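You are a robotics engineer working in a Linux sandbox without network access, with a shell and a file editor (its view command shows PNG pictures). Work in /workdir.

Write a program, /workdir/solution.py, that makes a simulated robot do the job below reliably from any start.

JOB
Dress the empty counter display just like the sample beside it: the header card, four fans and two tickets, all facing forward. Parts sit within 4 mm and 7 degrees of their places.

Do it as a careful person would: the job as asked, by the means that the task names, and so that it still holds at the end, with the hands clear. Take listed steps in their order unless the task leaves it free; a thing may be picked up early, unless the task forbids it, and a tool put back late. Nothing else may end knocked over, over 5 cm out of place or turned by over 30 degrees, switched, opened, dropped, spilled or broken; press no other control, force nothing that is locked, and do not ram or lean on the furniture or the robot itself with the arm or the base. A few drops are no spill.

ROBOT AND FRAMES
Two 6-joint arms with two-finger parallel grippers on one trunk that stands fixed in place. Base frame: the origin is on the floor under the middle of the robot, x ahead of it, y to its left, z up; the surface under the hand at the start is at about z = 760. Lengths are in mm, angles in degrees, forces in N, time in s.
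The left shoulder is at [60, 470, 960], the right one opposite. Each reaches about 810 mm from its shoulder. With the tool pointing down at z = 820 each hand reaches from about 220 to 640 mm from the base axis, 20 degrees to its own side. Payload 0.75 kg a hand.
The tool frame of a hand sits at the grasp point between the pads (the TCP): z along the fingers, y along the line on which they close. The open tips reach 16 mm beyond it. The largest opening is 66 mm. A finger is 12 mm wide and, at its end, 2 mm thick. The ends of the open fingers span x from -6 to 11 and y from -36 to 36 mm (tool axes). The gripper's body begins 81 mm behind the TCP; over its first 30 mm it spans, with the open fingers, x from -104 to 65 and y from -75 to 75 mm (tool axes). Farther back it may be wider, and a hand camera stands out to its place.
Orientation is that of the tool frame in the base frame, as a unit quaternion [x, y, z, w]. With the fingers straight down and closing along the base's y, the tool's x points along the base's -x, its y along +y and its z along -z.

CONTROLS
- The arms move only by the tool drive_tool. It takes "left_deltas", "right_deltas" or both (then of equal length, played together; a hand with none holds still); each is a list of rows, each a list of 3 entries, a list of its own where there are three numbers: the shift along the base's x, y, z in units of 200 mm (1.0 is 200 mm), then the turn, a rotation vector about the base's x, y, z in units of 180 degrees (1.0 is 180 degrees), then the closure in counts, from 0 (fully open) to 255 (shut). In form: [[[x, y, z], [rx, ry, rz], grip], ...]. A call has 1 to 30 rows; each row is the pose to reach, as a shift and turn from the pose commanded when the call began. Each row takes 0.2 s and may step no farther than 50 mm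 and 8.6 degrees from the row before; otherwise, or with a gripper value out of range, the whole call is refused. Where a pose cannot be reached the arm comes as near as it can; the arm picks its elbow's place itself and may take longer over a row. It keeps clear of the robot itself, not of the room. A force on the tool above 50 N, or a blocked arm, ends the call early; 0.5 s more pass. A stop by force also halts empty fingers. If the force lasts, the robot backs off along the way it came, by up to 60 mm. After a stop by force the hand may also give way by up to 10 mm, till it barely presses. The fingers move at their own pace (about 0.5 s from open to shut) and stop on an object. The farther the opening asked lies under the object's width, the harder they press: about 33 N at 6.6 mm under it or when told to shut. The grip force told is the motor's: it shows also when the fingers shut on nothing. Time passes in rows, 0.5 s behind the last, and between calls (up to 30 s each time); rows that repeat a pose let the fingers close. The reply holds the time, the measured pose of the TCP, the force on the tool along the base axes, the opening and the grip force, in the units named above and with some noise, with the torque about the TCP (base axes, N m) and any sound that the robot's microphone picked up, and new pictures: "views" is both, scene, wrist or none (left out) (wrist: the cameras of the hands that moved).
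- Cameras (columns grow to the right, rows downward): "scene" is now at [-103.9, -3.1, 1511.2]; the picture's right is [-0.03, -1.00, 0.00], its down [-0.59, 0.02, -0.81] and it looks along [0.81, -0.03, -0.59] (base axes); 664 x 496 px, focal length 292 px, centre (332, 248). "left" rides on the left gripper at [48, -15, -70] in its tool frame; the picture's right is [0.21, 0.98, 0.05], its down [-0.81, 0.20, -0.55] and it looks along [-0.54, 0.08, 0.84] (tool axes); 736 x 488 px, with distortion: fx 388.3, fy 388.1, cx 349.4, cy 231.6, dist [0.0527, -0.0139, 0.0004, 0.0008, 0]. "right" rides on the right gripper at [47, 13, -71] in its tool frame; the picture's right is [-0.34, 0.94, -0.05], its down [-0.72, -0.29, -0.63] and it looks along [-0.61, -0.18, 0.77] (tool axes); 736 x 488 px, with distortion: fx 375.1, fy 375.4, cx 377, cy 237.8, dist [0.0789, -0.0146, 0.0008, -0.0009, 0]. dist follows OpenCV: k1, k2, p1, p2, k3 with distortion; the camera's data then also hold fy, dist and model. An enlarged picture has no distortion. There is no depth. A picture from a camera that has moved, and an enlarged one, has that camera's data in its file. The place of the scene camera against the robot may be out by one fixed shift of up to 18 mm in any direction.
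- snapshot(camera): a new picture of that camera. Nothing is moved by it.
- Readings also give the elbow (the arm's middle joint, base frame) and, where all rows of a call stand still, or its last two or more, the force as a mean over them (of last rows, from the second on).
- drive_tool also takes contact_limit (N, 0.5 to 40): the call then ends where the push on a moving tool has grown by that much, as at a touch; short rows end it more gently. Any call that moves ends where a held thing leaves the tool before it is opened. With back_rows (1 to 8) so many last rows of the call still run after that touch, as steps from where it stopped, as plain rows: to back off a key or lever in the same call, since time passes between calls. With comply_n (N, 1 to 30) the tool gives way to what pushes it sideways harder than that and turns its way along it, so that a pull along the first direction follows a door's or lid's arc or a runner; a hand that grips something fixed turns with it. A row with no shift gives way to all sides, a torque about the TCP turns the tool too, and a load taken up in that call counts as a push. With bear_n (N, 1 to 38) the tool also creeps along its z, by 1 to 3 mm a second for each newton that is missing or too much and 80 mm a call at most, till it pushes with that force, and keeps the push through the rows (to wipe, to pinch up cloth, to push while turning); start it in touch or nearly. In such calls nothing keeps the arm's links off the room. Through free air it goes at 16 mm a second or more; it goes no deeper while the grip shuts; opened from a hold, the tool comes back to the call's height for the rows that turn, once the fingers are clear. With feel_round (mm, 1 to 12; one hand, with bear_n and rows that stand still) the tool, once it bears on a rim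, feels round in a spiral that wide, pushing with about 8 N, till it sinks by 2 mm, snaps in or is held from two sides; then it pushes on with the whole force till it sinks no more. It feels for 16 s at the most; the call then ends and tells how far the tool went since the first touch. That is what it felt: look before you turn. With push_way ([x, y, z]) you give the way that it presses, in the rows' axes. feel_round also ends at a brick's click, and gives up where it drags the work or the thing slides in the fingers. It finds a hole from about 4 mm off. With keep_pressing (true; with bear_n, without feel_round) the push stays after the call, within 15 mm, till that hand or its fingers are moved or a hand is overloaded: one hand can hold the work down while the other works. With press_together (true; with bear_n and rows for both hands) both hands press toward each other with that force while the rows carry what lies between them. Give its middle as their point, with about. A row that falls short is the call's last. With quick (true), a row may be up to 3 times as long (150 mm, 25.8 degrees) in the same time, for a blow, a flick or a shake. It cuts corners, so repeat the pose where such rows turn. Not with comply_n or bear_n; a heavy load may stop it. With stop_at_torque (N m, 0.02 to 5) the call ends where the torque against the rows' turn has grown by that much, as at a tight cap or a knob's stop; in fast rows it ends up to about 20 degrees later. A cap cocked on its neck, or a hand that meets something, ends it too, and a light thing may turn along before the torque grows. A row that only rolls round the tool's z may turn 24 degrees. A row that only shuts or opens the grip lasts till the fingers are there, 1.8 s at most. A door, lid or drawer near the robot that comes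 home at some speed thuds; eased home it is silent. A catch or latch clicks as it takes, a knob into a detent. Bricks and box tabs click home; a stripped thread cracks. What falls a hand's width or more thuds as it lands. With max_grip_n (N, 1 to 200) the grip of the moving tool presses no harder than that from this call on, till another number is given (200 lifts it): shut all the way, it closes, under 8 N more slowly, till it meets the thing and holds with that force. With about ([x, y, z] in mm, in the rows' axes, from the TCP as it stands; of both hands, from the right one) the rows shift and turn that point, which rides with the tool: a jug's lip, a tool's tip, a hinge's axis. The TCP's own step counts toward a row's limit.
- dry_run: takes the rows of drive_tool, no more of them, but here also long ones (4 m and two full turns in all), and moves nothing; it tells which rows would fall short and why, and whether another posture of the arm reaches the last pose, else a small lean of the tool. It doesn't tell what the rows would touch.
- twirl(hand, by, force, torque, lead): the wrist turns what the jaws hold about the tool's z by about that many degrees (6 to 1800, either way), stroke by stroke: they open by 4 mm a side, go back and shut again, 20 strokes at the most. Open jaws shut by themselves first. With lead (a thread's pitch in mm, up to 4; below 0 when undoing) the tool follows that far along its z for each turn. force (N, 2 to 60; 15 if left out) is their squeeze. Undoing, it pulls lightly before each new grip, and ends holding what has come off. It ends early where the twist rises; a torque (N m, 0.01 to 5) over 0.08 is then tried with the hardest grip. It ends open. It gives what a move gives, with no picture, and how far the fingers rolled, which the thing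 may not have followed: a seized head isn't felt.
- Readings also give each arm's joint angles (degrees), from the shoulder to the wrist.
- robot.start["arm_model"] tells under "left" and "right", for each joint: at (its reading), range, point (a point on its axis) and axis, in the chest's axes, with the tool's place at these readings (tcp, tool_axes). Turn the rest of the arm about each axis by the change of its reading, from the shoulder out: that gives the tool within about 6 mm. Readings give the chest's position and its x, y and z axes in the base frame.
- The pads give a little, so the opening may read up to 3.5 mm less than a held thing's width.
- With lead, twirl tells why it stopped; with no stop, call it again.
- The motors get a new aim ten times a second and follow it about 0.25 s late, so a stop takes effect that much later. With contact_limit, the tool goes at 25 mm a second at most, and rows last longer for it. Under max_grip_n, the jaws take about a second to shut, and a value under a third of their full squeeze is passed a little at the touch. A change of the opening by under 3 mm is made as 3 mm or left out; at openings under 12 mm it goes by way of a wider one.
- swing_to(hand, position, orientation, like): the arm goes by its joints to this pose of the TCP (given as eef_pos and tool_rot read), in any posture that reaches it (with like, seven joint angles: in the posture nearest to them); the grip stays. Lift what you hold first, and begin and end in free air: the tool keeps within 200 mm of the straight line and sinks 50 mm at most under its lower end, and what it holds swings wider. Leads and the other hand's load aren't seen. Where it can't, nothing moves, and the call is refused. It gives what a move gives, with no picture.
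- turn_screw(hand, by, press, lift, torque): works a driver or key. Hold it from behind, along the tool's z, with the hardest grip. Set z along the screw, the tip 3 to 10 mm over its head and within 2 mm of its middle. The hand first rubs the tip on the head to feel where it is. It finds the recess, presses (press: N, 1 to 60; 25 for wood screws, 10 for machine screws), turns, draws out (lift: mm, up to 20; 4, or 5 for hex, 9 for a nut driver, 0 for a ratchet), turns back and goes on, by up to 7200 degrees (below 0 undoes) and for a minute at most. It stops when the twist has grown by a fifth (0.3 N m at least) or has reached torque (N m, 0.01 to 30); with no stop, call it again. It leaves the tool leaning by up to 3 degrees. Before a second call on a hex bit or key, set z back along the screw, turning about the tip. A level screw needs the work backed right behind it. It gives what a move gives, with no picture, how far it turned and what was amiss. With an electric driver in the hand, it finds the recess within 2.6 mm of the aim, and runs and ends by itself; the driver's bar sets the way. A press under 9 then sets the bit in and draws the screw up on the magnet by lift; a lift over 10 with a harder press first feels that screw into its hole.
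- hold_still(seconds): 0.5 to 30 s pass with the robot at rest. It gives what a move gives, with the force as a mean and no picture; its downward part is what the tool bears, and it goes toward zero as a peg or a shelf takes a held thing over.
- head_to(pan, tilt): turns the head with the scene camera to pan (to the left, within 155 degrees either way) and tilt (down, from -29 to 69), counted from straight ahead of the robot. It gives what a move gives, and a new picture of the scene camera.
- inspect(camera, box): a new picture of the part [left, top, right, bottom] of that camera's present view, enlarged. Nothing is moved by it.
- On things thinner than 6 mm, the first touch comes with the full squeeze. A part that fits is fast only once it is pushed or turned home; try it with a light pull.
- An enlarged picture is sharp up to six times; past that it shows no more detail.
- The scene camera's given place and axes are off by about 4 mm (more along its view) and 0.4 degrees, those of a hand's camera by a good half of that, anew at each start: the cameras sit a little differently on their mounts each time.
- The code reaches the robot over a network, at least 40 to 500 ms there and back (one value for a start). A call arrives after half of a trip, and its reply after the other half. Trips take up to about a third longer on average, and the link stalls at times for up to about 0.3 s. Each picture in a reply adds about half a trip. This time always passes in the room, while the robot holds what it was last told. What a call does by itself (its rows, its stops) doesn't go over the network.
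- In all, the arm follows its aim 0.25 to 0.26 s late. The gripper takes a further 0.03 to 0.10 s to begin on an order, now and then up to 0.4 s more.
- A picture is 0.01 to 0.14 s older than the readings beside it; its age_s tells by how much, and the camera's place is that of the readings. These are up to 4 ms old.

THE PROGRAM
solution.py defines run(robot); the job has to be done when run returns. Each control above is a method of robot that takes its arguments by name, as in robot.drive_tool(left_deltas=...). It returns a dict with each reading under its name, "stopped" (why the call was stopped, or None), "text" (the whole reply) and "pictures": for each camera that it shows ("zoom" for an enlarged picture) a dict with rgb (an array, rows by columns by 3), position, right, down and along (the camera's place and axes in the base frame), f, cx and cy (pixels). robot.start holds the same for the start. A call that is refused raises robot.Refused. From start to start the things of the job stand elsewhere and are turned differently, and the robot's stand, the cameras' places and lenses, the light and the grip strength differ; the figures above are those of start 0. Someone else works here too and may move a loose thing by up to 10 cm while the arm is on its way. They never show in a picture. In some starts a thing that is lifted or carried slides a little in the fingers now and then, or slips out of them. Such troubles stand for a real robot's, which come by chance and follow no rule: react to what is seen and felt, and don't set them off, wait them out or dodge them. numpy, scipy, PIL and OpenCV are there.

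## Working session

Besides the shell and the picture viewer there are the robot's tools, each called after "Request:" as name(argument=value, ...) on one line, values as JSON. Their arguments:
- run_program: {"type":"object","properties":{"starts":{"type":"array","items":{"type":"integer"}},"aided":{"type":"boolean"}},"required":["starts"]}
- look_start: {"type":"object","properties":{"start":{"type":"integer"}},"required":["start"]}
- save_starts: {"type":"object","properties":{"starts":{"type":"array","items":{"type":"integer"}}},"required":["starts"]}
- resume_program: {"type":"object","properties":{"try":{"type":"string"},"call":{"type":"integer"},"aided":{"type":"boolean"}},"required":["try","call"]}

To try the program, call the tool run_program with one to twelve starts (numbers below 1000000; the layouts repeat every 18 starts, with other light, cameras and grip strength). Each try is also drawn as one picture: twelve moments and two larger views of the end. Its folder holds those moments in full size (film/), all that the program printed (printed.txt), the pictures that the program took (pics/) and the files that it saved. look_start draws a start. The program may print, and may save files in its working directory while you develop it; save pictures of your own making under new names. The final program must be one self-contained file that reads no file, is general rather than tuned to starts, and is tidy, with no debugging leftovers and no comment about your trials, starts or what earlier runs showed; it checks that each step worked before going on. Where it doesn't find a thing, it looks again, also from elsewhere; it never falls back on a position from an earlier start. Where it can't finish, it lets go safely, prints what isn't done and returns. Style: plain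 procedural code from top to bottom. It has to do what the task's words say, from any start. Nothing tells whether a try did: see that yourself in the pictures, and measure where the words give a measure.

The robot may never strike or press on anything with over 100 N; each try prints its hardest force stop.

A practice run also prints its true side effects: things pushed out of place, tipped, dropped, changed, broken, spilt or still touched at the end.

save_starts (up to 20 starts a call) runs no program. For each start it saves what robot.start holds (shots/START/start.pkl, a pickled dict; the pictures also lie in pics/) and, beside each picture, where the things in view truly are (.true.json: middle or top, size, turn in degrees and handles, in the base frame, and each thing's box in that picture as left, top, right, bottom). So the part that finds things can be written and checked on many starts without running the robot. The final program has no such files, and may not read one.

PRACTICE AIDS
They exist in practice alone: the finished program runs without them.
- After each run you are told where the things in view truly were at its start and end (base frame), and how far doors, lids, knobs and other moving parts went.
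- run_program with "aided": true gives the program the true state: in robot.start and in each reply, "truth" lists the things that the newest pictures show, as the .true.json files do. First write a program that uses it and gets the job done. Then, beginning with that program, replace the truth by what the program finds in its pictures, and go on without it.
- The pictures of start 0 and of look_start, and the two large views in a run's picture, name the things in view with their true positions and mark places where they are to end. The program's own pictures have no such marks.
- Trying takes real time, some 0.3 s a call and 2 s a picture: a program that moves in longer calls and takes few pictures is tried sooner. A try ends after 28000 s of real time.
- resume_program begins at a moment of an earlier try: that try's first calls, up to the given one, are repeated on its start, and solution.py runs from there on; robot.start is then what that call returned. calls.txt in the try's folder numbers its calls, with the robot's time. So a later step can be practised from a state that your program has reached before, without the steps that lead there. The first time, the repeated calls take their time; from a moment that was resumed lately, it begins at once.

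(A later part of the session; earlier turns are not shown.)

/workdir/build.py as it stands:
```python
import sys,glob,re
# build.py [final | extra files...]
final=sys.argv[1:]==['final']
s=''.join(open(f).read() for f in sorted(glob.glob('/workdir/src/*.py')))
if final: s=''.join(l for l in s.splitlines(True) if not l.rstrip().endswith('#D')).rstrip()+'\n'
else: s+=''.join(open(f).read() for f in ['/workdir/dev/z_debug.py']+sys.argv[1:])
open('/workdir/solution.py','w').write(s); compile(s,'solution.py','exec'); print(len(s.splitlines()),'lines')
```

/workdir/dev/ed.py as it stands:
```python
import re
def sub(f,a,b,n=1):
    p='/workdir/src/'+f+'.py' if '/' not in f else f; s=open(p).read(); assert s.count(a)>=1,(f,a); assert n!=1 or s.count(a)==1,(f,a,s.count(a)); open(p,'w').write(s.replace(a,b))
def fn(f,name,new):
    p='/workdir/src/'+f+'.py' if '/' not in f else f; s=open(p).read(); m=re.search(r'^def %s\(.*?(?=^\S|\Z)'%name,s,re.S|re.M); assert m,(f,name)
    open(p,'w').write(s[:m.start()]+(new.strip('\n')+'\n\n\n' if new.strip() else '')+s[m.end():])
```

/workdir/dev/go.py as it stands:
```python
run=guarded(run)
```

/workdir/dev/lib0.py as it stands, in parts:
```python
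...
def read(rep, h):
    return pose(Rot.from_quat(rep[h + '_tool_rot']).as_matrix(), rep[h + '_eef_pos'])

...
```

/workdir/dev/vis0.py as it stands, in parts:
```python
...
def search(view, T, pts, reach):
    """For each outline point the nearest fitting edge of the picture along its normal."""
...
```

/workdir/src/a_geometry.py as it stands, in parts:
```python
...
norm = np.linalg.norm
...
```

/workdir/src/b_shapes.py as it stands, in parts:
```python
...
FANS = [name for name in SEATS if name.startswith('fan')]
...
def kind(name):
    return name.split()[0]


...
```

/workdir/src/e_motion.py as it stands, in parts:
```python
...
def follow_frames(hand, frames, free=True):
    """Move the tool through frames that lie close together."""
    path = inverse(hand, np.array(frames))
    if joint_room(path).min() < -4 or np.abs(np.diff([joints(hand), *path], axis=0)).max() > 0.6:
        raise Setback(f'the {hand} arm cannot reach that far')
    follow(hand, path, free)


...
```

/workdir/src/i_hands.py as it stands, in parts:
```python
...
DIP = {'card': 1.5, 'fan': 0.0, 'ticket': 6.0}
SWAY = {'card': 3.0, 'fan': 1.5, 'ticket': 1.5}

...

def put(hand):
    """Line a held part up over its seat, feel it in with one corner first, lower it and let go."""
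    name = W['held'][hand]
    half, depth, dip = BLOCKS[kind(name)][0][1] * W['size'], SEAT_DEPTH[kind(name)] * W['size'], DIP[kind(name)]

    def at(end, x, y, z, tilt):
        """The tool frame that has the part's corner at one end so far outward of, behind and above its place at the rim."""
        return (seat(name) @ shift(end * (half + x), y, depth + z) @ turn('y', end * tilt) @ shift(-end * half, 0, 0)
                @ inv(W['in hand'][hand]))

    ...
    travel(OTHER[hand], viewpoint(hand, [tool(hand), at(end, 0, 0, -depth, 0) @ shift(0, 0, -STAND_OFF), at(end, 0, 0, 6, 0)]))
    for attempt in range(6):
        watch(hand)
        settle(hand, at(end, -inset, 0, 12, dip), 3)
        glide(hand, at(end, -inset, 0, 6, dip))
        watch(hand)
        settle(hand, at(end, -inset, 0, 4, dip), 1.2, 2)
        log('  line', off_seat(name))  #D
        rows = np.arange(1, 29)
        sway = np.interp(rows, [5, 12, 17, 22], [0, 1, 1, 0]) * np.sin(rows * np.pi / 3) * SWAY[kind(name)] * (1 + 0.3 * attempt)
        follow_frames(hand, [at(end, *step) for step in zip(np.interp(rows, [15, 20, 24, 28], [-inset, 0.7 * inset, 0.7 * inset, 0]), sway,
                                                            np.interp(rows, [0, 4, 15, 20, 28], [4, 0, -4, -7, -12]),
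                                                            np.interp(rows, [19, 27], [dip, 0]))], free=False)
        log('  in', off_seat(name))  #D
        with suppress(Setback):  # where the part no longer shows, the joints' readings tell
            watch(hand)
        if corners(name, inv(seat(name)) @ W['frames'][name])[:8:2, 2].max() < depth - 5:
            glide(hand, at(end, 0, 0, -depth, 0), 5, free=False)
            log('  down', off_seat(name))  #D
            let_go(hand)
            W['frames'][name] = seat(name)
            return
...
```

```bash
cd /workdir && python3 - <<'E'
import glob,re,numpy as np
rows=[]
for f in sorted(glob.glob('runs/02[79]_start*/dbg.txt')):
    name=None;n=0;hand=None
    for l in open(f):
        m=re.search(r'hold (\w+) (\w+)',l)
        if m and ' hold ' in l: hand,name=m[1],m[2]; n=0
        if re.search(r'#\d+\s+in \[',l): n+=1; vin=l[l.index('['):].strip()
        if re.search(r'#\d+\s+down \[',l):
            v=np.array(l[l.index('[')+1:l.index(']')].split(),float); rows.append((name,hand,n,v,f[5:17],vin))
for k in ('fan','ticket','card'):
    r=[x for x in rows if x[0]==k]
    z=np.array([x[3][2] for x in r]); print(k,len(r),'attempts',np.bincount([x[2] for x in r]),'z',np.sort(z).round(0))
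for x in rows:
    if x[3][2]>9 or x[2]>1: print(x)
E
```

```text
fan 72 attempts [ 0 51 11  9  0  0  0  1] z [-0. -0. -0. -0. -0. -0. -0. -0.  0.  0.  0.  0.  0.  0.  0.  0.  0.  0.
  0.  0.  0.  0.  0.  1.  1.  1.  1.  1.  1.  1.  1.  1.  1.  1.  1.  1.
  1.  1.  1.  1.  1.  1.  1.  1.  1.  1.  1.  1.  1.  1.  1.  1.  1.  1.
  1.  2.  2.  2.  2.  2.  2.  2.  2.  3.  3.  3.  4.  5.  5.  9. 11. 22.]
ticket 36 attempts [ 0 34  2] z [-0. -0.  0.  0.  0.  0.  0.  0.  0.  0.  0.  0.  0.  0.  0.  0.  1.  1.
  1.  1.  1.  1.  1.  1.  1.  1.  1.  1.  2.  2.  2.  2.  2.  2.  2.  4.]
card 18 attempts [ 0 17  1] z [-1. -0. -0.  0.  0.  0.  1.  1.  1.  1.  1.  1.  1.  2.  2.  2.  2.  4.]
('fan', 'left', 3, array([-0.11, -0.57,  1.34,  0.29, -0.24,  0.3 ]), '027_start144', '[-0.25 -1.27 13.41 -0.2  -0.02  0.11]')
('fan', 'left', 3, array([ 0.46,  0.3 ,  4.99,  0.03, -0.15, -0.1 ]), '027_start162', '[ 0.42  0.73 19.31  0.34 -0.27  0.05]')
('fan', 'left', 3, array([ 0.19,  0.31,  0.57,  0.28, -0.13,  0.02]), '027_start162', '[-0.58  0.08 14.11  0.18  0.14  0.01]')
('fan', 'right', 3, array([-0.05, -0.34,  0.73, -0.16,  0.12,  0.12]), '027_start166', '[-1.52  1.14 17.65  0.21  0.15  0.21]')
('fan', 'right', 2, array([-1.24, -0.75,  2.12,  0.29,  0.38, -0.29]), '027_start171', '[-0.82 -1.   20.48 -0.02  0.12 -0.23]')
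('fan', 'left', 2, array([-0.12,  0.05,  0.55,  0.06, -0.08,  0.22]), '029_start199', '[-0.39  0.65 16.35  0.1  -0.07  0.06]')
('card', 'left', 2, array([-0.7 ,  1.28, -0.54, -0.03,  0.22,  0.09]), '029_start199', '[ 0.3   1.68 14.98 -0.13  0.07 -0.07]')
('fan', 'right', 3, array([-0.12,  0.03,  0.85,  0.09,  0.18, -0.07]), '029_start200', '[ 0.2   0.31 14.98  0.05  0.13 -0.23]')
('fan', 'left', 2, array([-0.34, -0.02,  1.55,  0.12,  0.24, -0.03]), '029_start203', '[-0.83 -0.45 14.15  0.06  0.1   0.2 ]')
('fan', 'left', 7, array([ 0.15,  4.92, 22.35,  2.46,  0.03,  0.75]), '029_start204', '[-0.28  1.44 22.61  0.67 -0.09  0.31]')
('ticket', 'right', 2, array([ 1.09, -0.09, -0.27, -0.12, -0.38, -0.2 ]), '029_start206', '[ 0.5   0.07  3.32  0.12 -0.06 -0.14]')
('fan', 'left', 3, array([ 0.08, -0.47, 11.06,  0.59,  1.35, -0.3 ]), '029_start206', '[ 0.09 -0.33 18.68 -0.09  0.31 -0.03]')
('ticket', 'left', 2, array([ 0.34,  0.17,  0.91, -0.02,  0.07, -0.01]), '029_start208', '[ 0.26 -0.11  1.88 -0.15  0.2  -0.07]')
('fan', 'left', 3, array([ 0.47,  0.21,  3.08,  0.31, -0.1 , -0.03]), '029_start208', '[-0.03 -0.09 17.68  0.06  0.33 -0.19]')
('fan', 'right', 2, array([-0.66, -0.74,  0.6 , -0.25, -0.09,  0.24]), '029_start209', '[ 0.56 -1.02 15.15 -0.1   0.01  0.03]')
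('fan', 'right', 2, array([ 0.44,  0.07,  0.96,  0.  ,  0.1 , -0.27]), '029_start209', '[-0.12  0.45 16.02 -0.45  0.2  -0.03]')
('fan', 'left', 2, array([-0.03, -0.84,  1.23,  0.2 , -0.23,  0.15]), '029_start210', '[-0.13 -0.57 14.75 -0.    0.09  0.12]')
('fan', 'left', 2, array([-0.84, -0.03, -0.05,  0.03,  0.25, -0.02]), '029_start210', '[-1.18 -0.33 13.76 -0.12  0.31  0.19]')
('fan', 'left', 2, array([-1.2 , -0.4 ,  0.64,  0.1 ,  0.42, -0.16]), '029_start210', '[ 0.03  0.47 15.17  0.03  0.24 -0.27]')
('fan', 'right', 3, array([ 0.37, -0.29,  0.64,  0.02,  0.13, -0.14]), '029_start210', '[ 0.03  0.07 14.78 -0.    0.18  0.16]')
('fan', 'left', 2, array([-0.01,  0.16,  1.6 ,  0.03,  0.19, -0.12]), '029_start213', '[ 0.65 -0.25 18.25 -0.08 -0.07 -0.17]')
('fan', 'left', 3, array([-0.2 , -0.49, -0.23,  0.11,  0.16, -0.03]), '029_start214', '[ 0.21  0.56 15.65 -0.12  0.14 -0.04]')
('fan', 'right', 2, array([-0.37, -0.14, -0.04,  0.26,  0.03,  0.07]), '029_start214', '[-0.09  0.02 14.66  0.24  0.15 -0.1 ]')
('fan', 'right', 2, array([ 0.75, -0.6 , -0.02, -0.09, -0.08, -0.02]), '029_start214', '[-0.99 -0.82 14.06 -0.14 -0.24  0.47]')
```

```bash
cd /workdir && python3 - <<'E'
import glob,re,numpy as np
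for f in sorted(glob.glob('runs/02[79]_start*/dbg.txt')):
    name=None;n=0;hand=None;vin=None;w=None
    for l in open(f):
        m=re.search(r'hold (\w+) (\w+)',l)
        if m and ' hold ' in l: hand,name=m[1],m[2]; n=0;vin=None
        g=lambda: np.array(l[l.index('[')+1:l.index(']')].split(),float)
        if re.search(r'#\d+\s+line \[',l):
            if vin is not None and '204' not in f: print(f[14:17],name,hand,line[:3],vin[:3],w)
            line=g()
        if re.search(r'#\d+\s+in \[',l): vin=g(); w=None
        if re.search(r'#\d+\s+watch \[',l) and w is None: w=g()
        if re.search(r'#\d+\s+down \[',l): vin=None
E
```

```text
144 fan left [ 0.29 -0.12 28.31] [ 1.17  3.26 23.03] [-0.67  1.08 24.01  0.18  0.9   0.38]
144 fan left [ 0.2   0.   28.91] [ 1.27  3.59 24.26] [-0.22  1.18 24.41 -0.25  0.42  0.29]
162 fan left [-0.47 -1.6  28.04] [ 1.82  1.98 23.2 ] [ 1.89  1.81 23.38  0.66 -0.45 -0.56]
162 fan left [-0.03 -0.52 29.28] [ 1.78  2.82 23.65] [ 1.99  2.35 23.62  0.58  0.04 -0.41]
162 fan left [ 0.5   1.14 28.68] [ 1.59  3.11 22.78] [ 0.92  0.99 22.67 -0.28  0.32  0.12]
162 fan left [-1.25 -2.08 27.39] [ 2.66  3.14 24.27] [ 2.31  2.22 24.08  0.1  -0.61  1.56]
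166 fan right [ 0.85 -0.12 28.9 ] [-2.42  2.14 23.8 ] [-2.38  1.88 24.28  0.35  0.11  0.37]
166 fan right [ 0.43 -0.5  29.33] [-0.41  2.4  22.76] [-0.64  0.62 23.18 -0.46 -0.    0.47]
171 fan right [-0.04 -0.77 34.18] [-2.42  2.44 28.08] [-2.820e+00  1.500e+00  2.802e+01  5.900e-01 -1.000e-02  6.000e-02]
199 fan left [-0.53  0.71 32.11] [ 2.26  1.23 23.82] [ 1.02  0.54 23.84 -0.4  -0.03  0.27]
199 card left [ 1.46 -0.95 32.44] [ 8.23  1.05 26.39] [ 3.640e+00 -2.270e+00  2.697e+01 -5.100e-01 -2.000e-02  1.200e-01]
200 fan right [ 0.23  0.71 31.38] [-1.3   1.14 24.03] [-0.65  0.5  24.25 -0.13  0.32 -0.37]
200 fan right [ 0.44 -0.71 30.08] [-2.37  1.55 25.59] [-1.59  1.12 25.05 -0.17  0.42  0.54]
203 fan left [-0.41  0.04 29.06] [ 1.79  3.88 25.56] [ 2.18  1.86 25.64  0.15 -0.34  0.19]
206 ticket right [-0.49 -0.8  19.59] [-4.93  4.11 15.21] [-5.08  3.53 15.47  0.37  0.5  -0.53]
206 fan left [ 0.92 -0.07 34.42] [ 1.47  1.96 26.66] [ 9.0e-01  8.1e-01  2.7e+01 -2.1e-01 -2.0e-02  1.8e-01]
206 fan left [ 1.01  0.11 34.63] [ 2.08  3.22 27.56] [ 1.58  1.52 27.86 -0.29  0.08  0.23]
208 ticket left [-2.99 -0.1  21.16] [ 4.43  5.63 15.06] [ 4.33  5.   14.66  0.63 -0.85 -0.25]
208 fan left [ 0.98 -0.25 31.64] [ 1.86  1.58 24.56] [ 1.1   1.43 25.38  0.08 -0.13  0.35]
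208 fan left [ 0.71 -0.55 32.88] [ 2.66  1.86 24.83] [ 0.91  1.18 25.41 -0.56  0.43 -0.15]
209 fan right [ 0.27  0.99 30.19] [-1.12  2.26 22.9 ] [-0.75  1.1  22.67  0.09 -0.19  0.19]
209 fan right [-5.700e-01 -1.000e-02  3.104e+01] [-1.3   1.45 23.21] [-0.88  1.14 23.42 -0.41  0.26 -0.38]
210 fan left [-0.66 -0.19 32.02] [ 1.72  2.63 23.97] [ 1.43  1.53 24.07  0.42  0.   -0.04]
210 fan left [-0.06  0.36 29.83] [ 0.14  1.21 23.2 ] [ 0.36  1.03 23.33  0.28  0.1  -0.17]
210 fan left [ 0.72 -0.25 31.95] [ 0.5   2.54 24.54] [ 0.92  1.29 24.62  0.3   0.13 -0.2 ]
210 fan right [-0.31  0.28 30.26] [-1.13  0.68 23.34] [-1.190e+00  1.600e-01  2.388e+01 -3.100e-01  8.000e-01 -2.000e-02]
210 fan right [ 0.57  0.1  31.41] [-0.96  1.43 23.67] [-0.83  0.76 23.71 -0.08  0.35 -0.04]
213 fan left [-0.08 -0.13 33.25] [ 1.72  2.28 25.65] [ 1.62  1.49 26.09  0.64  0.08 -0.11]
214 fan left [ 0.05 -0.16 29.58] [ 0.93  2.12 22.26] [ 1.12  1.13 22.57  0.12  0.34 -0.21]
214 fan left [ 0.09 -0.52 31.48] [ 1.26  1.61 22.7 ] [ 1.22  1.04 22.64  0.3   0.27 -0.48]
214 fan right [-3.000e-02  1.300e-01  3.008e+01] [-1.34  3.33 23.2 ] [-1.07  0.75 23.31 -0.58 -0.1   0.16]
214 fan right [-0.64  0.31 30.41] [-1.52  1.51 23.06] [-0.72  1.1  22.86  0.52 -0.21  0.3 ]
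```

```bash
cd /workdir && python3 - <<'E'
exec(open('/workdir/dev/ed.py').read())
sub('i_hands',"SWAY = {'card': 3.0, 'fan': 1.5, 'ticket': 1.5}","SWAY = {'card': (0.0, 3.0), 'fan': (2.0, 2.0), 'ticket': (0.0, 1.5)}")
sub('i_hands',"""        rows = np.arange(1, 29)
        sway = np.interp(rows, [5, 12, 17, 22], [0, 1, 1, 0]) * np.sin(rows * np.pi / 3) * SWAY[kind(name)] * (1 + 0.3 * attempt)
        follow_frames(hand, [at(end, *step) for step in zip(np.interp(rows, [15, 20, 24, 28], [-inset, 0.7 * inset, 0.7 * inset, 0]), sway,
                                                            np.interp(rows, [0, 4, 15, 20, 28], [4, 0, -4, -7, -12]),
                                                            np.interp(rows, [19, 27], [dip, 0]))], free=False)
""","""        follow_frames(hand, [at(end, *step) for step in way_in(name, inset, 1 + 0.3 * attempt)], free=False)
""")
sub('i_hands','''def put(hand):
''','''def way_in(name, inset, vigour):
    """Steps (outward, back, up, tilt) that sway a part's low corner into its seat, and then level the part."""
    rows = np.arange(1, 29)
    swell = vigour * np.interp(rows - (6 if name in FANS else 0), [5, 12, 17, 22], [0, 1, 1, 0])
    x, y = (swell * width * wave(rows * np.pi / 3) for width, wave in zip(SWAY[kind(name)], (np.cos, np.sin)))
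    return zip(x + inset * np.interp(rows, [15, 20, 24, 28], [-1, 0.7, 0.7, 0]), y,
               np.interp(rows, [0, 4, 15, 20, 28], [4, 0, -4, -7, -12]), np.interp(rows, [19, 27], [DIP[kind(name)], 0]))


def put(hand):
''')
import glob,re,numpy as np
seen=set()
for f in sorted(glob.glob('runs/0[12]*_start*/dbg.txt')):
    name=None; npick=0; order=[]
    for l in open(f):
        m=re.search(r'(PICK|PASS) (\w+ ?\d?)',l)
        if m: name=m[2]; npick+=1; order.append(m[2][0]+('' if m[1]=='PICK' else "'"))
        if 'STOP' in l and 'left the tool' in l: print(f[5:18],name,npick,l.split()[2],' '.join(order))
E
```

```text
022_start11/d fan 3 6 706 c t t' t f f'
024_start116/ card 2 12 819 t t' t f f' f f' f f f f c
024_start120/ fan 3 6 486 t t c f f' f
024_start123/ fan 2 5 427 t t' t f f
025_start132/ fan 1 11 686 t t' t t' f c c' c' f f' f'
026_start146/ fan 1 10 715 t t c f f' f f' f' f f'
026_start146/ fan 1 12 754 t t c f f' f f' f' f f' f f'
026_start148/ fan 2 4 389 t t' t f
029_start201/ fan 1 4 319 t t f f'
029_start208/ fan 4 4 356 t t t' f
029_start213/ fan 1 7 494 t t' t f f' f f
```

```bash
cd /workdir && python3 - <<'E'
import glob,re,numpy as np
from collections import Counter
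tot=Counter()
for f in sorted(glob.glob('runs/02[2-79]_start*/dbg.txt')):
    name=None; out=[]; first=False
    for l in open(f):
        m=re.search(r'#\d+ hold (\w+) (\w+)',l)
        if m:
            name=m[2]; v=np.array(l[l.index('[')+1:l.index(']')].split(),float); tot[name]+=1; first=True
            if np.linalg.norm(v[:3])>3.5 or abs(v[4])>4: out.append(f"{name[0]}:{np.linalg.norm(v[:3]):.0f}mm/{abs(v[4]):.0f}")
        if re.search(r'#\d+ watch',l) and first:
            first=False
            v=np.array(l[l.rindex('[')+1:l.rindex(']')].split(),float)
            if np.linalg.norm(v[:3])>3.5 or abs(v[4])>4: out.append(f"w{name[0]}:{np.linalg.norm(v[:3]):.0f}mm/{abs(v[4]):.0f}")
    print(f[5:17],' '.join(out))
print(tot)
E
```

```text
022_start0/d 
022_start11/ 
022_start14/ c:6mm/0 f:5mm/0
022_start4/d 
022_start7/d 
022_start9/d c:4mm/1 f:4mm/2
024_start113 
024_start116 wt:4mm/0 f:7mm/2
024_start118 f:4mm/0 f:4mm/0
024_start120 f:0mm/6 wf:5mm/0 f:4mm/2
024_start121 
024_start123 c:17mm/0 c:5mm/0
025_start124 f:5mm/2
025_start125 f:4mm/2 f:4mm/2
025_start127 wc:3mm/6
025_start132 c:5mm/0 c:4mm/0
025_start133 
025_start135 f:1mm/13
025_start137 f:4mm/2
026_start144 
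026_start146 f:0mm/4 wf:7mm/0
026_start147 f:4mm/5 f:4mm/0
026_start148 c:4mm/0 c:2mm/4 f:1mm/5
026_start151 f:6mm/0 wf:4mm/4
026_start158 f:4mm/1 f:5mm/3
027_start144 f:4mm/2
027_start158 f:4mm/0
027_start162 wc:0mm/4
027_start166 
027_start171 
027_start176 
029_start199 
029_start200 f:1mm/4 wf:6mm/3
029_start201 wf:6mm/3 f:12mm/1
029_start203 f:5mm/2
029_start204 
029_start206 f:2mm/6
029_start208 f:17mm/1 wf:2mm/6
029_start209 
029_start210 
029_start211 
029_start213 wc:1mm/4 f:5mm/2
029_start214 f:6mm/0 wf:7mm/3
Counter({'fan': 566, 'ticket': 181, 'card': 130})
```

```bash
cd /workdir && python3 build.py dev/go.py && cp solution.py dev/sol_030.py && cp -r src dev/src_030 && python3 -c "import ast;ast.parse(open('solution.py').read())" && du -sh runs && df -h . | tail -1
```

```text
1976 lines
20G	runs
/dev/vda        252G   22G   61G  27% /
```

Request:
run_program(starts=[222,228,232,234,238,241,245,247,251,255,260,263])

```text
start 222: the program ran to its end; ended at 1044 s after 564 calls; force stops 0; side effects: none; picture: runs/030_start222/film.png
truly, at the start (base frame, mm): display plinth middle [516.0, 167.0, 789.0], turned -77.0 degrees; header card middle [571.0, -183.0, 900.0], turned -77.0 degrees; display fan middle [350.0, 256.0, 794.0], turned 103.0 degrees; display fan middle [367.0, -183.0, 794.0], turned -88.0 degrees; display fan middle [350.0, 26.0, 794.0], turned 87.0 degrees; display fan middle [301.0, 471.0, 794.0], turned -79.0 degrees; shelf ticket middle [504.0, -251.0, 801.0], turned -77.0 degrees; shelf ticket middle [481.0, -151.0, 801.0], turned -77.0 degrees; card rest middle [531.0, -192.0, 786.0], turned -77.0 degrees; trim strip middle [725.0, 287.0, 787.0], turned 88.0 degrees; trim strip middle [724.0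, 311.0, 784.0], turned 153.0 degrees; trim strip middle [737.0, 245.0, 782.0], turned 93.0 degrees; trim strip middle [727.0, 326.0, 785.0], turned 159.0 degrees; trim strip middle [732.0, 295.0, 778.0], turned 150.0 degrees
truly, at the end (base frame, mm): display plinth middle [517.0, 166.0, 789.0], turned -77.0 degrees; header card middle [561.0, 176.0, 902.0], turned -77.0 degrees; display fan middle [491.0, 265.0, 870.0], turned -77.0 degrees; display fan middle [506.0, 199.0, 870.0], turned -77.0 degrees; display fan middle [522.0, 132.0, 870.0], turned -77.0 degrees; display fan middle [536.0, 67.0, 870.0], turned -77.0 degrees; shelf ticket middle [464.0, 223.0, 803.0], turned -77.0 degrees; shelf ticket middle [495.0, 91.0, 803.0], turned -77.0 degrees; carton flap middle [436.0, 711.0, 988.0], turned to 125.0 degrees (shut 0.0, open 150.0); carton flap middle [429.0, 830.0, 988.0], turned to 125.0 degrees (shut 0.0, open 150.0)
truly, parts that move: carton flap turns from 0 (shut) to 150 (open) degrees: 125 at the start, 125 to 125 on the way, 125 at the end; carton flap turns from 0 (shut) to 150 (open) degrees: 125 at the start, 125 to 125 on the way, 125 at the end; carton flap turns from 0 (shut) to 150 (open) degrees: 125 at the start, 125 to 125 on the way, 125 at the end
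Setback: the fan 4 is not seen over its seat.
The display is dressed.

start 228: the program ran to its end; ended at 833 s after 469 calls; force stops 0; side effects: none; picture: runs/030_start228/film.png
truly, at the start (base frame, mm): display plinth middle [524.0, -4.0, 786.0], turned -104.0 degrees; header card middle [520.0, -302.0, 891.0], turned -88.0 degrees; display fan middle [310.0, -281.0, 791.0], turned 70.0 degrees; display fan middle [390.0, 138.0, 791.0], turned 81.0 degrees; display fan middle [367.0, -94.0, 791.0], turned -113.0 degrees; display fan middle [448.0, 364.0, 791.0], turned -125.0 degrees; shelf ticket middle [445.0, -353.0, 797.0], turned -88.0 degrees; shelf ticket middle [442.0, -256.0, 797.0], turned -88.0 degrees; card rest middle [481.0, -303.0, 783.0], turned -88.0 degrees
truly, at the end (base frame, mm): display plinth middle [524.0, -4.0, 786.0], turned -103.0 degrees; header card middle [563.0, -14.0, 893.0], turned -103.0 degrees; display fan middle [543.0, 91.0, 863.0], turned -106.0 degrees; display fan middle [528.0, 28.0, 863.0], turned -104.0 degrees; display fan middle [513.0, -34.0, 863.0], turned -102.0 degrees; display fan middle [498.0, -96.0, 863.0], turned -104.0 degrees; shelf ticket middle [503.0, 67.0, 799.0], turned -103.0 degrees; shelf ticket middle [473.0, -57.0, 799.0], turned -103.0 degrees; carton flap middle [497.0, 581.0, 986.0], turned to 125.0 degrees (shut 0.0, open 150.0); carton flap middle [571.0, 697.0, 986.0], turned to 125.0 degrees (shut 0.0, open 150.0)
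truly, parts that move: carton flap turns from 0 (shut) to 150 (open) degrees: 125 at the start, 125 to 125 on the way, 125 at the end; carton flap turns from 0 (shut) to 150 (open) degrees: 125 at the start, 125 to 125 on the way, 125 at the end; carton flap turns from 0 (shut) to 150 (open) degrees: 125 at the start, 125 to 125 on the way, 125 at the end; carton flap turns from 0 (shut) to 150 (open) degrees: 125 at the start, 125 to 125 on the way, 125 at the end
Setback: the fan 3 is not where it was.
The display is dressed.

start 232: the program ran to its end; ended at 912 s after 520 calls; force stops 0; side effects: none; picture: runs/030_start232/film.png
truly, at the start (base frame, mm): display plinth middle [510.0, 15.0, 773.0], turned -72.0 degrees; header card middle [553.0, -274.0, 876.0], turned -80.0 degrees; display fan middle [273.0, 272.0, 777.0], turned 97.0 degrees; display fan middle [385.0, -189.0, 777.0], turned 97.0 degrees; display fan middle [391.0, -385.0, 777.0], turned -91.0 degrees; display fan middle [320.0, 88.0, 777.0], turned -62.0 degrees; shelf ticket middle [487.0, -334.0, 783.0], turned -80.0 degrees; shelf ticket middle [470.0, -240.0, 783.0], turned -80.0 degrees; card rest middle [514.0, -281.0, 770.0], turned -80.0 degrees; carton flap middle [458.0, 476.0, 973.0], turned to 125.0 degrees (shut 0.0, open 150.0); trim strip middle [661.0, 210.0, 770.0], turned 126.0 degrees; trim strip middle [659.0, 228.0, 769.0], turned 63.0 degrees; trim strip middle [655.0, 248.0, 765.0], turned -178.0 degrees; trim strip middle [674.0, 208.0, 766.0], turned 123.0 degrees; trim strip middle [701.0, 132.0, 769.0], turned 158.0 degrees; trim strip middle [704.0, 109.0, 771.0], turned 92.0 degrees
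truly, at the end (base frame, mm): display plinth middle [511.0, 14.0, 773.0], turned -72.0 degrees; header card middle [548.0, 27.0, 877.0], turned -72.0 degrees; display fan middle [478.0, 104.0, 848.0], turned -72.0 degrees; display fan middle [497.0, 44.0, 848.0], turned -72.0 degrees; display fan middle [517.0, -17.0, 848.0], turned -72.0 degrees; display fan middle [536.0, -77.0, 848.0], turned -72.0 degrees; shelf ticket middle [457.0, 63.0, 785.0], turned -73.0 degrees; shelf ticket middle [496.0, -57.0, 785.0], turned -72.0 degrees; carton flap middle [361.0, 625.0, 973.0], turned to 125.0 degrees (shut 0.0, open 150.0); carton flap middle [341.0, 723.0, 973.0], turned to 125.0 degrees (shut 0.0, open 150.0); carton flap middle [458.0, 476.0, 973.0], turned to 125.0 degrees (shut 0.0, open 150.0); fan carton middle [406.0, 651.0, 849.0], turned 120.0 degrees; fan carton middle [383.0, 754.0, 849.0], turned 126.0 degrees; fan carton middle [478.0, 524.0, 849.0], turned 157.0 degrees
truly, parts that move: carton flap turns from 0 (shut) to 150 (open) degrees: 125 at the start, 125 to 125 on the way, 125 at the end; carton flap turns from 0 (shut) to 150 (open) degrees: 125 at the start, 125 to 125 on the way, 125 at the end; carton flap turns from 0 (shut) to 150 (open) degrees: 125 at the start, 125 to 125 on the way, 125 at the end; carton flap turns from 0 (shut) to 150 (open) degrees: 125 at the start, 125 to 125 on the way, 125 at the end
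The display is dressed.

start 234: the program ran to its end; ended at 1006 s after 577 calls; force stops 0; side effects: none; picture: runs/030_start234/film.png
truly, at the start (base frame, mm): display plinth middle [644.0, 132.0, 778.0], turned -88.0 degrees; header card middle [630.0, -177.0, 877.0], turned -91.0 degrees; display fan middle [530.0, 187.0, 783.0], turned -97.0 degrees; display fan middle [413.0, -165.0, 783.0], turned -107.0 degrees; display fan middle [608.0, 431.0, 783.0], turned -73.0 degrees; display fan middle [436.0, 25.0, 783.0], turned -98.0 degrees; shelf ticket middle [557.0, -222.0, 788.0], turned -91.0 degrees; shelf ticket middle [559.0, -130.0, 788.0], turned -91.0 degrees; card rest middle [593.0, -177.0, 775.0], turned -91.0 degrees
truly, at the end (base frame, mm): display plinth middle [602.0, 104.0, 778.0], turned -107.0 degrees; header card middle [641.0, 92.0, 879.0], turned -107.0 degrees; display fan middle [625.0, 193.0, 851.0], turned -109.0 degrees; display fan middle [607.0, 135.0, 851.0], turned -107.0 degrees; display fan middle [590.0, 76.0, 851.0], turned -105.0 degrees; display fan middle [571.0, 17.0, 851.0], turned -107.0 degrees; shelf ticket middle [586.0, 172.0, 790.0], turned -106.0 degrees; shelf ticket middle [551.0, 55.0, 790.0], turned -107.0 degrees
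truly, parts that move: carton flap turns from 0 (shut) to 150 (open) degrees: 125 at the start, 125 to 125 on the way, 125 at the end; carton flap turns from 0 (shut) to 150 (open) degrees: 125 at the start, 125 to 125 on the way, 125 at the end; carton flap turns from 0 (shut) to 150 (open) degrees: 125 at the start, 125 to 125 on the way, 125 at the end; carton flap turns from 0 (shut) to 150 (open) degrees: 125 at the start, 125 to 125 on the way, 125 at the end
Setback: stopped in row 5 (left hand): the held thing left the tool; the commanded pose is now the measured one.
The display is dressed.

start 238: the program ran to its end; ended at 988 s after 540 calls; force stops 0; side effects: none; picture: runs/030_start238/film.png
truly, at the start (base frame, mm): display plinth middle [544.0, -19.0, 778.0], turned -85.0 degrees; header card middle [628.0, -272.0, 880.0], turned -67.0 degrees; display fan middle [340.0, 333.0, 783.0], turned 72.0 degrees; display fan middle [432.0, -67.0, 783.0], turned -84.0 degrees; display fan middle [417.0, 128.0, 783.0], turned -94.0 degrees; display fan middle [427.0, -282.0, 783.0], turned 128.0 degrees; shelf ticket middle [577.0, -345.0, 788.0], turned -67.0 degrees; shelf ticket middle [541.0, -257.0, 788.0], turned -67.0 degrees; carton flap middle [401.0, 530.0, 978.0], turned to 125.0 degrees (shut 0.0, open 150.0); trim strip middle [748.0, 169.0, 775.0], turned 156.0 degrees; fan carton middle [446.0, 555.0, 854.0], turned 119.0 degrees; trim strip middle [751.0, 184.0, 776.0], turned 162.0 degrees; trim strip middle [745.0, 287.0, 770.0], turned 153.0 degrees; trim strip middle [760.0, 241.0, 774.0], turned 127.0 degrees; trim strip middle [765.0, 106.0, 773.0], turned 96.0 degrees; trim strip middle [747.0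, 299.0, 775.0], turned 140.0 degrees
truly, at the end (base frame, mm): display plinth middle [544.0, -19.0, 778.0], turned -86.0 degrees; header card middle [586.0, -16.0, 882.0], turned -86.0 degrees; display fan middle [533.0, 74.0, 853.0], turned -86.0 degrees; display fan middle [538.0, 11.0, 853.0], turned -86.0 degrees; display fan middle [543.0, -51.0, 853.0], turned -85.0 degrees; display fan middle [547.0, -113.0, 853.0], turned -85.0 degrees; shelf ticket middle [504.0, 40.0, 790.0], turned -86.0 degrees; shelf ticket middle [513.0, -84.0, 790.0], turned -85.0 degrees; carton flap middle [401.0, 530.0, 978.0], turned to 125.0 degrees (shut 0.0, open 150.0); carton flap middle [427.0, 675.0, 978.0], turned to 125.0 degrees (shut 0.0, open 150.0); carton flap middle [411.0, 773.0, 978.0], turned to 125.0 degrees (shut 0.0, open 150.0); fan carton middle [446.0, 555.0, 854.0], turned 119.0 degrees; fan carton middle [473.0, 699.0, 854.0], turned 118.0 degrees
truly, parts that move: carton flap turns from 0 (shut) to 150 (open) degrees: 125 at the start, 125 to 125 on the way, 125 at the end; carton flap turns from 0 (shut) to 150 (open) degrees: 125 at the start, 125 to 125 on the way, 125 at the end; carton flap turns from 0 (shut) to 150 (open) degrees: 125 at the start, 125 to 125 on the way, 125 at the end; carton flap turns from 0 (shut) to 150 (open) degrees: 125 at the start, 125 to 125 on the way, 125 at the end
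The display is dressed.

start 241: the program ran to its end; ended at 845 s after 464 calls; force stops 0; side effects: none; picture: runs/030_start241/film.png
truly, at the start (base frame, mm): display plinth middle [607.0, 150.0, 777.0], turned -100.0 degrees; header card middle [549.0, -160.0, 881.0], turned -98.0 degrees; display fan middle [419.0, 227.0, 781.0], turned -91.0 degrees; display fan middle [516.0, 480.0, 781.0], turned -67.0 degrees; display fan middle [508.0, 288.0, 781.0], turned -99.0 degrees; display fan middle [370.0, -57.0, 781.0], turned -117.0 degrees; shelf ticket middle [467.0, -198.0, 787.0], turned -98.0 degrees; shelf ticket middle [480.0, -102.0, 787.0], turned -98.0 degrees; card rest middle [510.0, -155.0, 774.0], turned -98.0 degrees
truly, at the end (base frame, mm): display plinth middle [570.0, 151.0, 777.0], turned -82.0 degrees; header card middle [614.0, 157.0, 882.0], turned -82.0 degrees; display fan middle [554.0, 245.0, 853.0], turned -82.0 degrees; display fan middle [563.0, 182.0, 853.0], turned -82.0 degrees; display fan middle [572.0, 119.0, 853.0], turned -82.0 degrees; display fan middle [580.0, 56.0, 853.0], turned -82.0 degrees; shelf ticket middle [525.0, 209.0, 789.0], turned -82.0 degrees; shelf ticket middle [543.0, 82.0, 789.0], turned -82.0 degrees
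truly, parts that move: carton flap turns from 0 (shut) to 150 (open) degrees: 125 at the start, 125 to 125 on the way, 125 at the end; carton flap turns from 0 (shut) to 150 (open) degrees: 125 at the start, 125 to 125 on the way, 125 at the end; carton flap turns from 0 (shut) to 150 (open) degrees: 125 at the start, 125 to 125 on the way, 125 at the end; carton flap turns from 0 (shut) to 150 (open) degrees: 125 at the start, 125 to 125 on the way, 125 at the end
Setback: stopped in row 1 (left hand): the held thing left the tool; the commanded pose is now the measured one.
The display is dressed.

start 245: the program ran to its end; ended at 1029 s after 511 calls; force stops 0; side effects: none; picture: runs/030_start245/film.png
truly, at the start (base frame, mm): display plinth middle [518.0, -6.0, 772.0], turned -92.0 degrees; header card middle [547.0, -289.0, 874.0], turned -100.0 degrees; display fan middle [380.0, -279.0, 777.0], turned -113.0 degrees; display fan middle [413.0, 137.0, 777.0], turned -113.0 degrees; display fan middle [400.0, 369.0, 777.0], turned -75.0 degrees; display fan middle [360.0, -55.0, 777.0], turned -96.0 degrees; shelf ticket middle [477.0, -322.0, 783.0], turned -102.0 degrees; shelf ticket middle [497.0, -230.0, 783.0], turned -102.0 degrees; card rest middle [522.0, -284.0, 769.0], turned -102.0 degrees
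truly, at the end (base frame, mm): display plinth middle [518.0, -6.0, 772.0], turned -92.0 degrees; header card middle [561.0, -8.0, 876.0], turned -92.0 degrees; display fan middle [518.0, 89.0, 847.0], turned -93.0 degrees; display fan middle [516.0, 26.0, 847.0], turned -92.0 degrees; display fan middle [513.0, -37.0, 847.0], turned -93.0 degrees; display fan middle [510.0, -99.0, 847.0], turned -93.0 degrees; shelf ticket middle [484.0, 59.0, 785.0], turned -93.0 degrees; shelf ticket middle [480.0, -67.0, 785.0], turned -92.0 degrees; carton flap middle [572.0, 567.0, 972.0], turned to 125.0 degrees (shut 0.0, open 150.0); carton flap middle [556.0, 693.0, 972.0], turned to 125.0 degrees (shut 0.0, open 150.0)
truly, parts that move: carton flap turns from 0 (shut) to 150 (open) degrees: 125 at the start, 125 to 125 on the way, 125 at the end; carton flap turns from 0 (shut) to 150 (open) degrees: 125 at the start, 125 to 125 on the way, 125 at the end; carton flap turns from 0 (shut) to 150 (open) degrees: 125 at the start, 125 to 125 on the way, 125 at the end; carton flap turns from 0 (shut) to 150 (open) degrees: 125 at the start, 125 to 125 on the way, 125 at the end
Setback: stopped in row 8 (left hand): the held thing left the tool; the commanded pose is now the measured one.
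The display is dressed.

start 247: the program ran to its end; ended at 1048 s after 626 calls; force stops 0; side effects: none; picture: runs/030_start247/film.png
truly, at the start (base frame, mm): display plinth middle [563.0, -16.0, 779.0], turned -94.0 degrees; header card middle [569.0, -307.0, 887.0], turned -85.0 degrees; display fan middle [427.0, 123.0, 784.0], turned -69.0 degrees; display fan middle [433.0, 343.0, 784.0], turned 106.0 degrees; display fan middle [351.0, -305.0, 784.0], turned 93.0 degrees; display fan middle [393.0, -92.0, 784.0], turned -92.0 degrees; shelf ticket middle [495.0, -365.0, 790.0], turned -85.0 degrees; shelf ticket middle [485.0, -265.0, 790.0], turned -85.0 degrees; card rest middle [528.0, -311.0, 776.0], turned -85.0 degrees
truly, at the end (base frame, mm): display plinth middle [563.0, -16.0, 779.0], turned -94.0 degrees; header card middle [610.0, -19.0, 889.0], turned -94.0 degrees; display fan middle [565.0, 84.0, 858.0], turned -96.0 degrees; display fan middle [562.0, 17.0, 858.0], turned -94.0 degrees; display fan middle [557.0, -49.0, 858.0], turned -93.0 degrees; display fan middle [553.0, -114.0, 858.0], turned -94.0 degrees; shelf ticket middle [529.0, 53.0, 792.0], turned -94.0 degrees; shelf ticket middle [524.0, -81.0, 788.0], turned -94.0 degrees; carton flap middle [573.0, 666.0, 978.0], turned to 125.0 degrees (shut 0.0, open 150.0)
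truly, parts that move: carton flap turns from 0 (shut) to 150 (open) degrees: 125 at the start, 125 to 125 on the way, 125 at the end; carton flap turns from 0 (shut) to 150 (open) degrees: 125 at the start, 125 to 125 on the way, 125 at the end; carton flap turns from 0 (shut) to 150 (open) degrees: 125 at the start, 125 to 125 on the way, 125 at the end; carton flap turns from 0 (shut) to 150 (open) degrees: 125 at the start, 125 to 125 on the way, 125 at the end
Setback: the ticket 2 is not where it was.
Setback: the ticket 2 is not where it was.
Not done: ticket 2.

start 251: the program ran to its end; ended at 1061 s after 562 calls; force stops 0; side effects: none; picture: runs/030_start251/film.png
truly, at the start (base frame, mm): display plinth middle [532.0, 227.0, 773.0], turned -89.0 degrees; header card middle [545.0, -142.0, 882.0], turned -94.0 degrees; display fan middle [367.0, 135.0, 778.0], turned -106.0 degrees; display fan middle [398.0, 363.0, 778.0], turned 93.0 degrees; display fan middle [364.0, -126.0, 778.0], turned -84.0 degrees; display fan middle [412.0, 568.0, 778.0], turned 105.0 degrees; shelf ticket middle [462.0, -188.0, 784.0], turned -94.0 degrees; shelf ticket middle [468.0, -87.0, 784.0], turned -94.0 degrees; card rest middle [504.0, -140.0, 770.0], turned -94.0 degrees
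truly, at the end (base frame, mm): display plinth middle [533.0, 226.0, 773.0], turned -89.0 degrees; header card middle [581.0, 226.0, 884.0], turned -89.0 degrees; display fan middle [527.0, 326.0, 853.0], turned -89.0 degrees; display fan middle [528.0, 259.0, 853.0], turned -89.0 degrees; display fan middle [531.0, 192.0, 853.0], turned -89.0 degrees; display fan middle [531.0, 125.0, 853.0], turned -87.0 degrees; shelf ticket middle [493.0, 291.0, 786.0], turned -89.0 degrees; shelf ticket middle [496.0, 157.0, 786.0], turned -89.0 degrees
truly, parts that move: carton flap turns from 0 (shut) to 150 (open) degrees: 125 at the start, 125 to 125 on the way, 125 at the end; carton flap turns from 0 (shut) to 150 (open) degrees: 125 at the start, 125 to 125 on the way, 125 at the end; carton flap turns from 0 (shut) to 150 (open) degrees: 125 at the start, 125 to 125 on the way, 125 at the end; carton flap turns from 0 (shut) to 150 (open) degrees: 125 at the start, 125 to 125 on the way, 125 at the end
The display is dressed.

start 255: the program ran to its end; ended at 845 s after 471 calls; force stops 0; side effects: none; picture: runs/030_start255/film.png
truly, at the start (base frame, mm): display plinth middle [477.0, -28.0, 782.0], turned -103.0 degrees; header card middle [549.0, -349.0, 896.0], turned -86.0 degrees; display fan middle [329.0, -142.0, 787.0], turned -98.0 degrees; display fan middle [372.0, 77.0, 787.0], turned 103.0 degrees; display fan middle [363.0, 316.0, 787.0], turned -66.0 degrees; display fan middle [364.0, -352.0, 787.0], turned 111.0 degrees; shelf ticket middle [469.0, -407.0, 794.0], turned -86.0 degrees; shelf ticket middle [462.0, -301.0, 794.0], turned -86.0 degrees; trim strip middle [702.0, -1.0, 771.0], turned 120.0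 degrees; trim strip middle [715.0, 86.0, 779.0], turned 84.0 degrees; trim strip middle [715.0, 110.0, 776.0], turned 150.0 degrees; trim strip middle [724.0, 43.0, 774.0], turned 89.0 degrees; trim strip middle [720.0, 125.0, 777.0], turned 155.0 degrees; trim strip middle [721.0, 93.0, 769.0], turned 147.0 degrees; trim strip middle [733.0, 38.0, 770.0], turned 119.0 degrees; trim strip middle [736.0, 60.0, 774.0], turned 178.0 degrees
truly, at the end (base frame, mm): display plinth middle [477.0, -28.0, 782.0], turned -103.0 degrees; header card middle [525.0, -40.0, 898.0], turned -103.0 degrees; display fan middle [497.0, 75.0, 866.0], turned -103.0 degrees; display fan middle [481.0, 7.0, 866.0], turned -103.0 degrees; display fan middle [465.0, -60.0, 866.0], turned -103.0 degrees; display fan middle [449.0, -130.0, 866.0], turned -103.0 degrees; shelf ticket middle [454.0, 49.0, 796.0], turned -103.0 degrees; shelf ticket middle [421.0, -87.0, 796.0], turned -103.0 degrees; carton flap middle [398.0, 520.0, 980.0], turned to 125.0 degrees (shut 0.0, open 150.0); carton flap middle [455.0, 646.0, 980.0], turned to 125.0 degrees (shut 0.0, open 150.0); carton flap middle [450.0, 746.0, 980.0], turned to 125.0 degrees (shut 0.0, open 150.0); fan carton middle [441.0, 548.0, 856.0], turned 123.0 degrees
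truly, parts that move: carton flap turns from 0 (shut) to 150 (open) degrees: 125 at the start, 125 to 125 on the way, 125 at the end; carton flap turns from 0 (shut) to 150 (open) degrees: 125 at the start, 125 to 125 on the way, 125 at the end; carton flap turns from 0 (shut) to 150 (open) degrees: 125 at the start, 125 to 125 on the way, 125 at the end; carton flap turns from 0 (shut) to 150 (open) degrees: 125 at the start, 125 to 125 on the way, 125 at the end
Setback: the fan 2 has slipped.
The display is dressed.

start 260: the program ran to its end; ended at 929 s after 513 calls; force stops 0; side effects: none; picture: runs/030_start260/film.png
truly, at the start (base frame, mm): display plinth middle [560.0, 140.0, 778.0], turned -93.0 degrees; header card middle [671.0, -199.0, 892.0], turned -89.0 degrees; display fan middle [429.0, 421.0, 783.0], turned -107.0 degrees; display fan middle [426.0, 208.0, 783.0], turned -93.0 degrees; display fan middle [476.0, -229.0, 783.0], turned -82.0 degrees; display fan middle [435.0, -12.0, 783.0], turned -93.0 degrees; shelf ticket middle [588.0, -254.0, 789.0], turned -89.0 degrees; shelf ticket middle [586.0, -147.0, 789.0], turned -89.0 degrees; card rest middle [627.0, -200.0, 774.0], turned -89.0 degrees
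truly, at the end (base frame, mm): display plinth middle [537.0, 102.0, 778.0], turned -98.0 degrees; header card middle [586.0, 94.0, 894.0], turned -98.0 degrees; display fan middle [548.0, 208.0, 862.0], turned -98.0 degrees; display fan middle [539.0, 137.0, 862.0], turned -98.0 degrees; display fan middle [528.0, 67.0, 862.0], turned -98.0 degrees; display fan middle [519.0, -2.0, 862.0], turned -99.0 degrees; shelf ticket middle [507.0, 177.0, 791.0], turned -98.0 degrees; shelf ticket middle [487.0, 37.0, 791.0], turned -98.0 degrees; carton flap middle [459.0, 783.0, 975.0], turned to 125.0 degrees (shut 0.0, open 150.0); carton flap middle [537.0, 695.0, 975.0], turned to 125.0 degrees (shut 0.0, open 150.0)
truly, parts that move: carton flap turns from 0 (shut) to 150 (open) degrees: 125 at the start, 125 to 125 on the way, 125 at the end; carton flap turns from 0 (shut) to 150 (open) degrees: 125 at the start, 125 to 125 on the way, 125 at the end; carton flap turns from 0 (shut) to 150 (open) degrees: 125 at the start, 125 to 125 on the way, 125 at the end; carton flap turns from 0 (shut) to 150 (open) degrees: 125 at the start, 125 to 125 on the way, 125 at the end
The display is dressed.

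start 263: the program ran to its end; ended at 901 s after 500 calls; force stops 0; side effects: none; picture: runs/030_start263/film.png
truly, at the start (base frame, mm): display plinth middle [518.0, -6.0, 772.0], turned -92.0 degrees; header card middle [547.0, -289.0, 874.0], turned -100.0 degrees; display fan middle [380.0, -279.0, 777.0], turned -113.0 degrees; display fan middle [413.0, 137.0, 777.0], turned -113.0 degrees; display fan middle [400.0, 369.0, 777.0], turned -75.0 degrees; display fan middle [360.0, -55.0, 777.0], turned -96.0 degrees; shelf ticket middle [477.0, -322.0, 783.0], turned -102.0 degrees; shelf ticket middle [497.0, -230.0, 783.0], turned -102.0 degrees; card rest middle [522.0, -284.0, 769.0], turned -102.0 degrees; trim strip middle [704.0, -119.0, 769.0], turned -144.0 degrees
truly, at the end (base frame, mm): display plinth middle [518.0, -5.0, 772.0], turned -92.0 degrees; header card middle [563.0, -8.0, 876.0], turned -92.0 degrees; display fan middle [518.0, 89.0, 847.0], turned -94.0 degrees; display fan middle [515.0, 27.0, 847.0], turned -93.0 degrees; display fan middle [513.0, -36.0, 847.0], turned -92.0 degrees; display fan middle [510.0, -98.0, 847.0], turned -92.0 degrees; shelf ticket middle [485.0, 59.0, 785.0], turned -93.0 degrees; shelf ticket middle [480.0, -65.0, 785.0], turned -92.0 degrees; carton flap middle [572.0, 567.0, 972.0], turned to 125.0 degrees (shut 0.0, open 150.0); carton flap middle [556.0, 693.0, 972.0], turned to 125.0 degrees (shut 0.0, open 150.0)
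truly, parts that move: carton flap turns from 0 (shut) to 150 (open) degrees: 125 at the start, 125 to 125 on the way, 125 at the end; carton flap turns from 0 (shut) to 150 (open) degrees: 125 at the start, 125 to 125 on the way, 125 at the end; carton flap turns from 0 (shut) to 150 (open) degrees: 125 at the start, 125 to 125 on the way, 125 at the end; carton flap turns from 0 (shut) to 150 (open) degrees: 125 at the start, 125 to 125 on the way, 125 at the end
The display is dressed.
```

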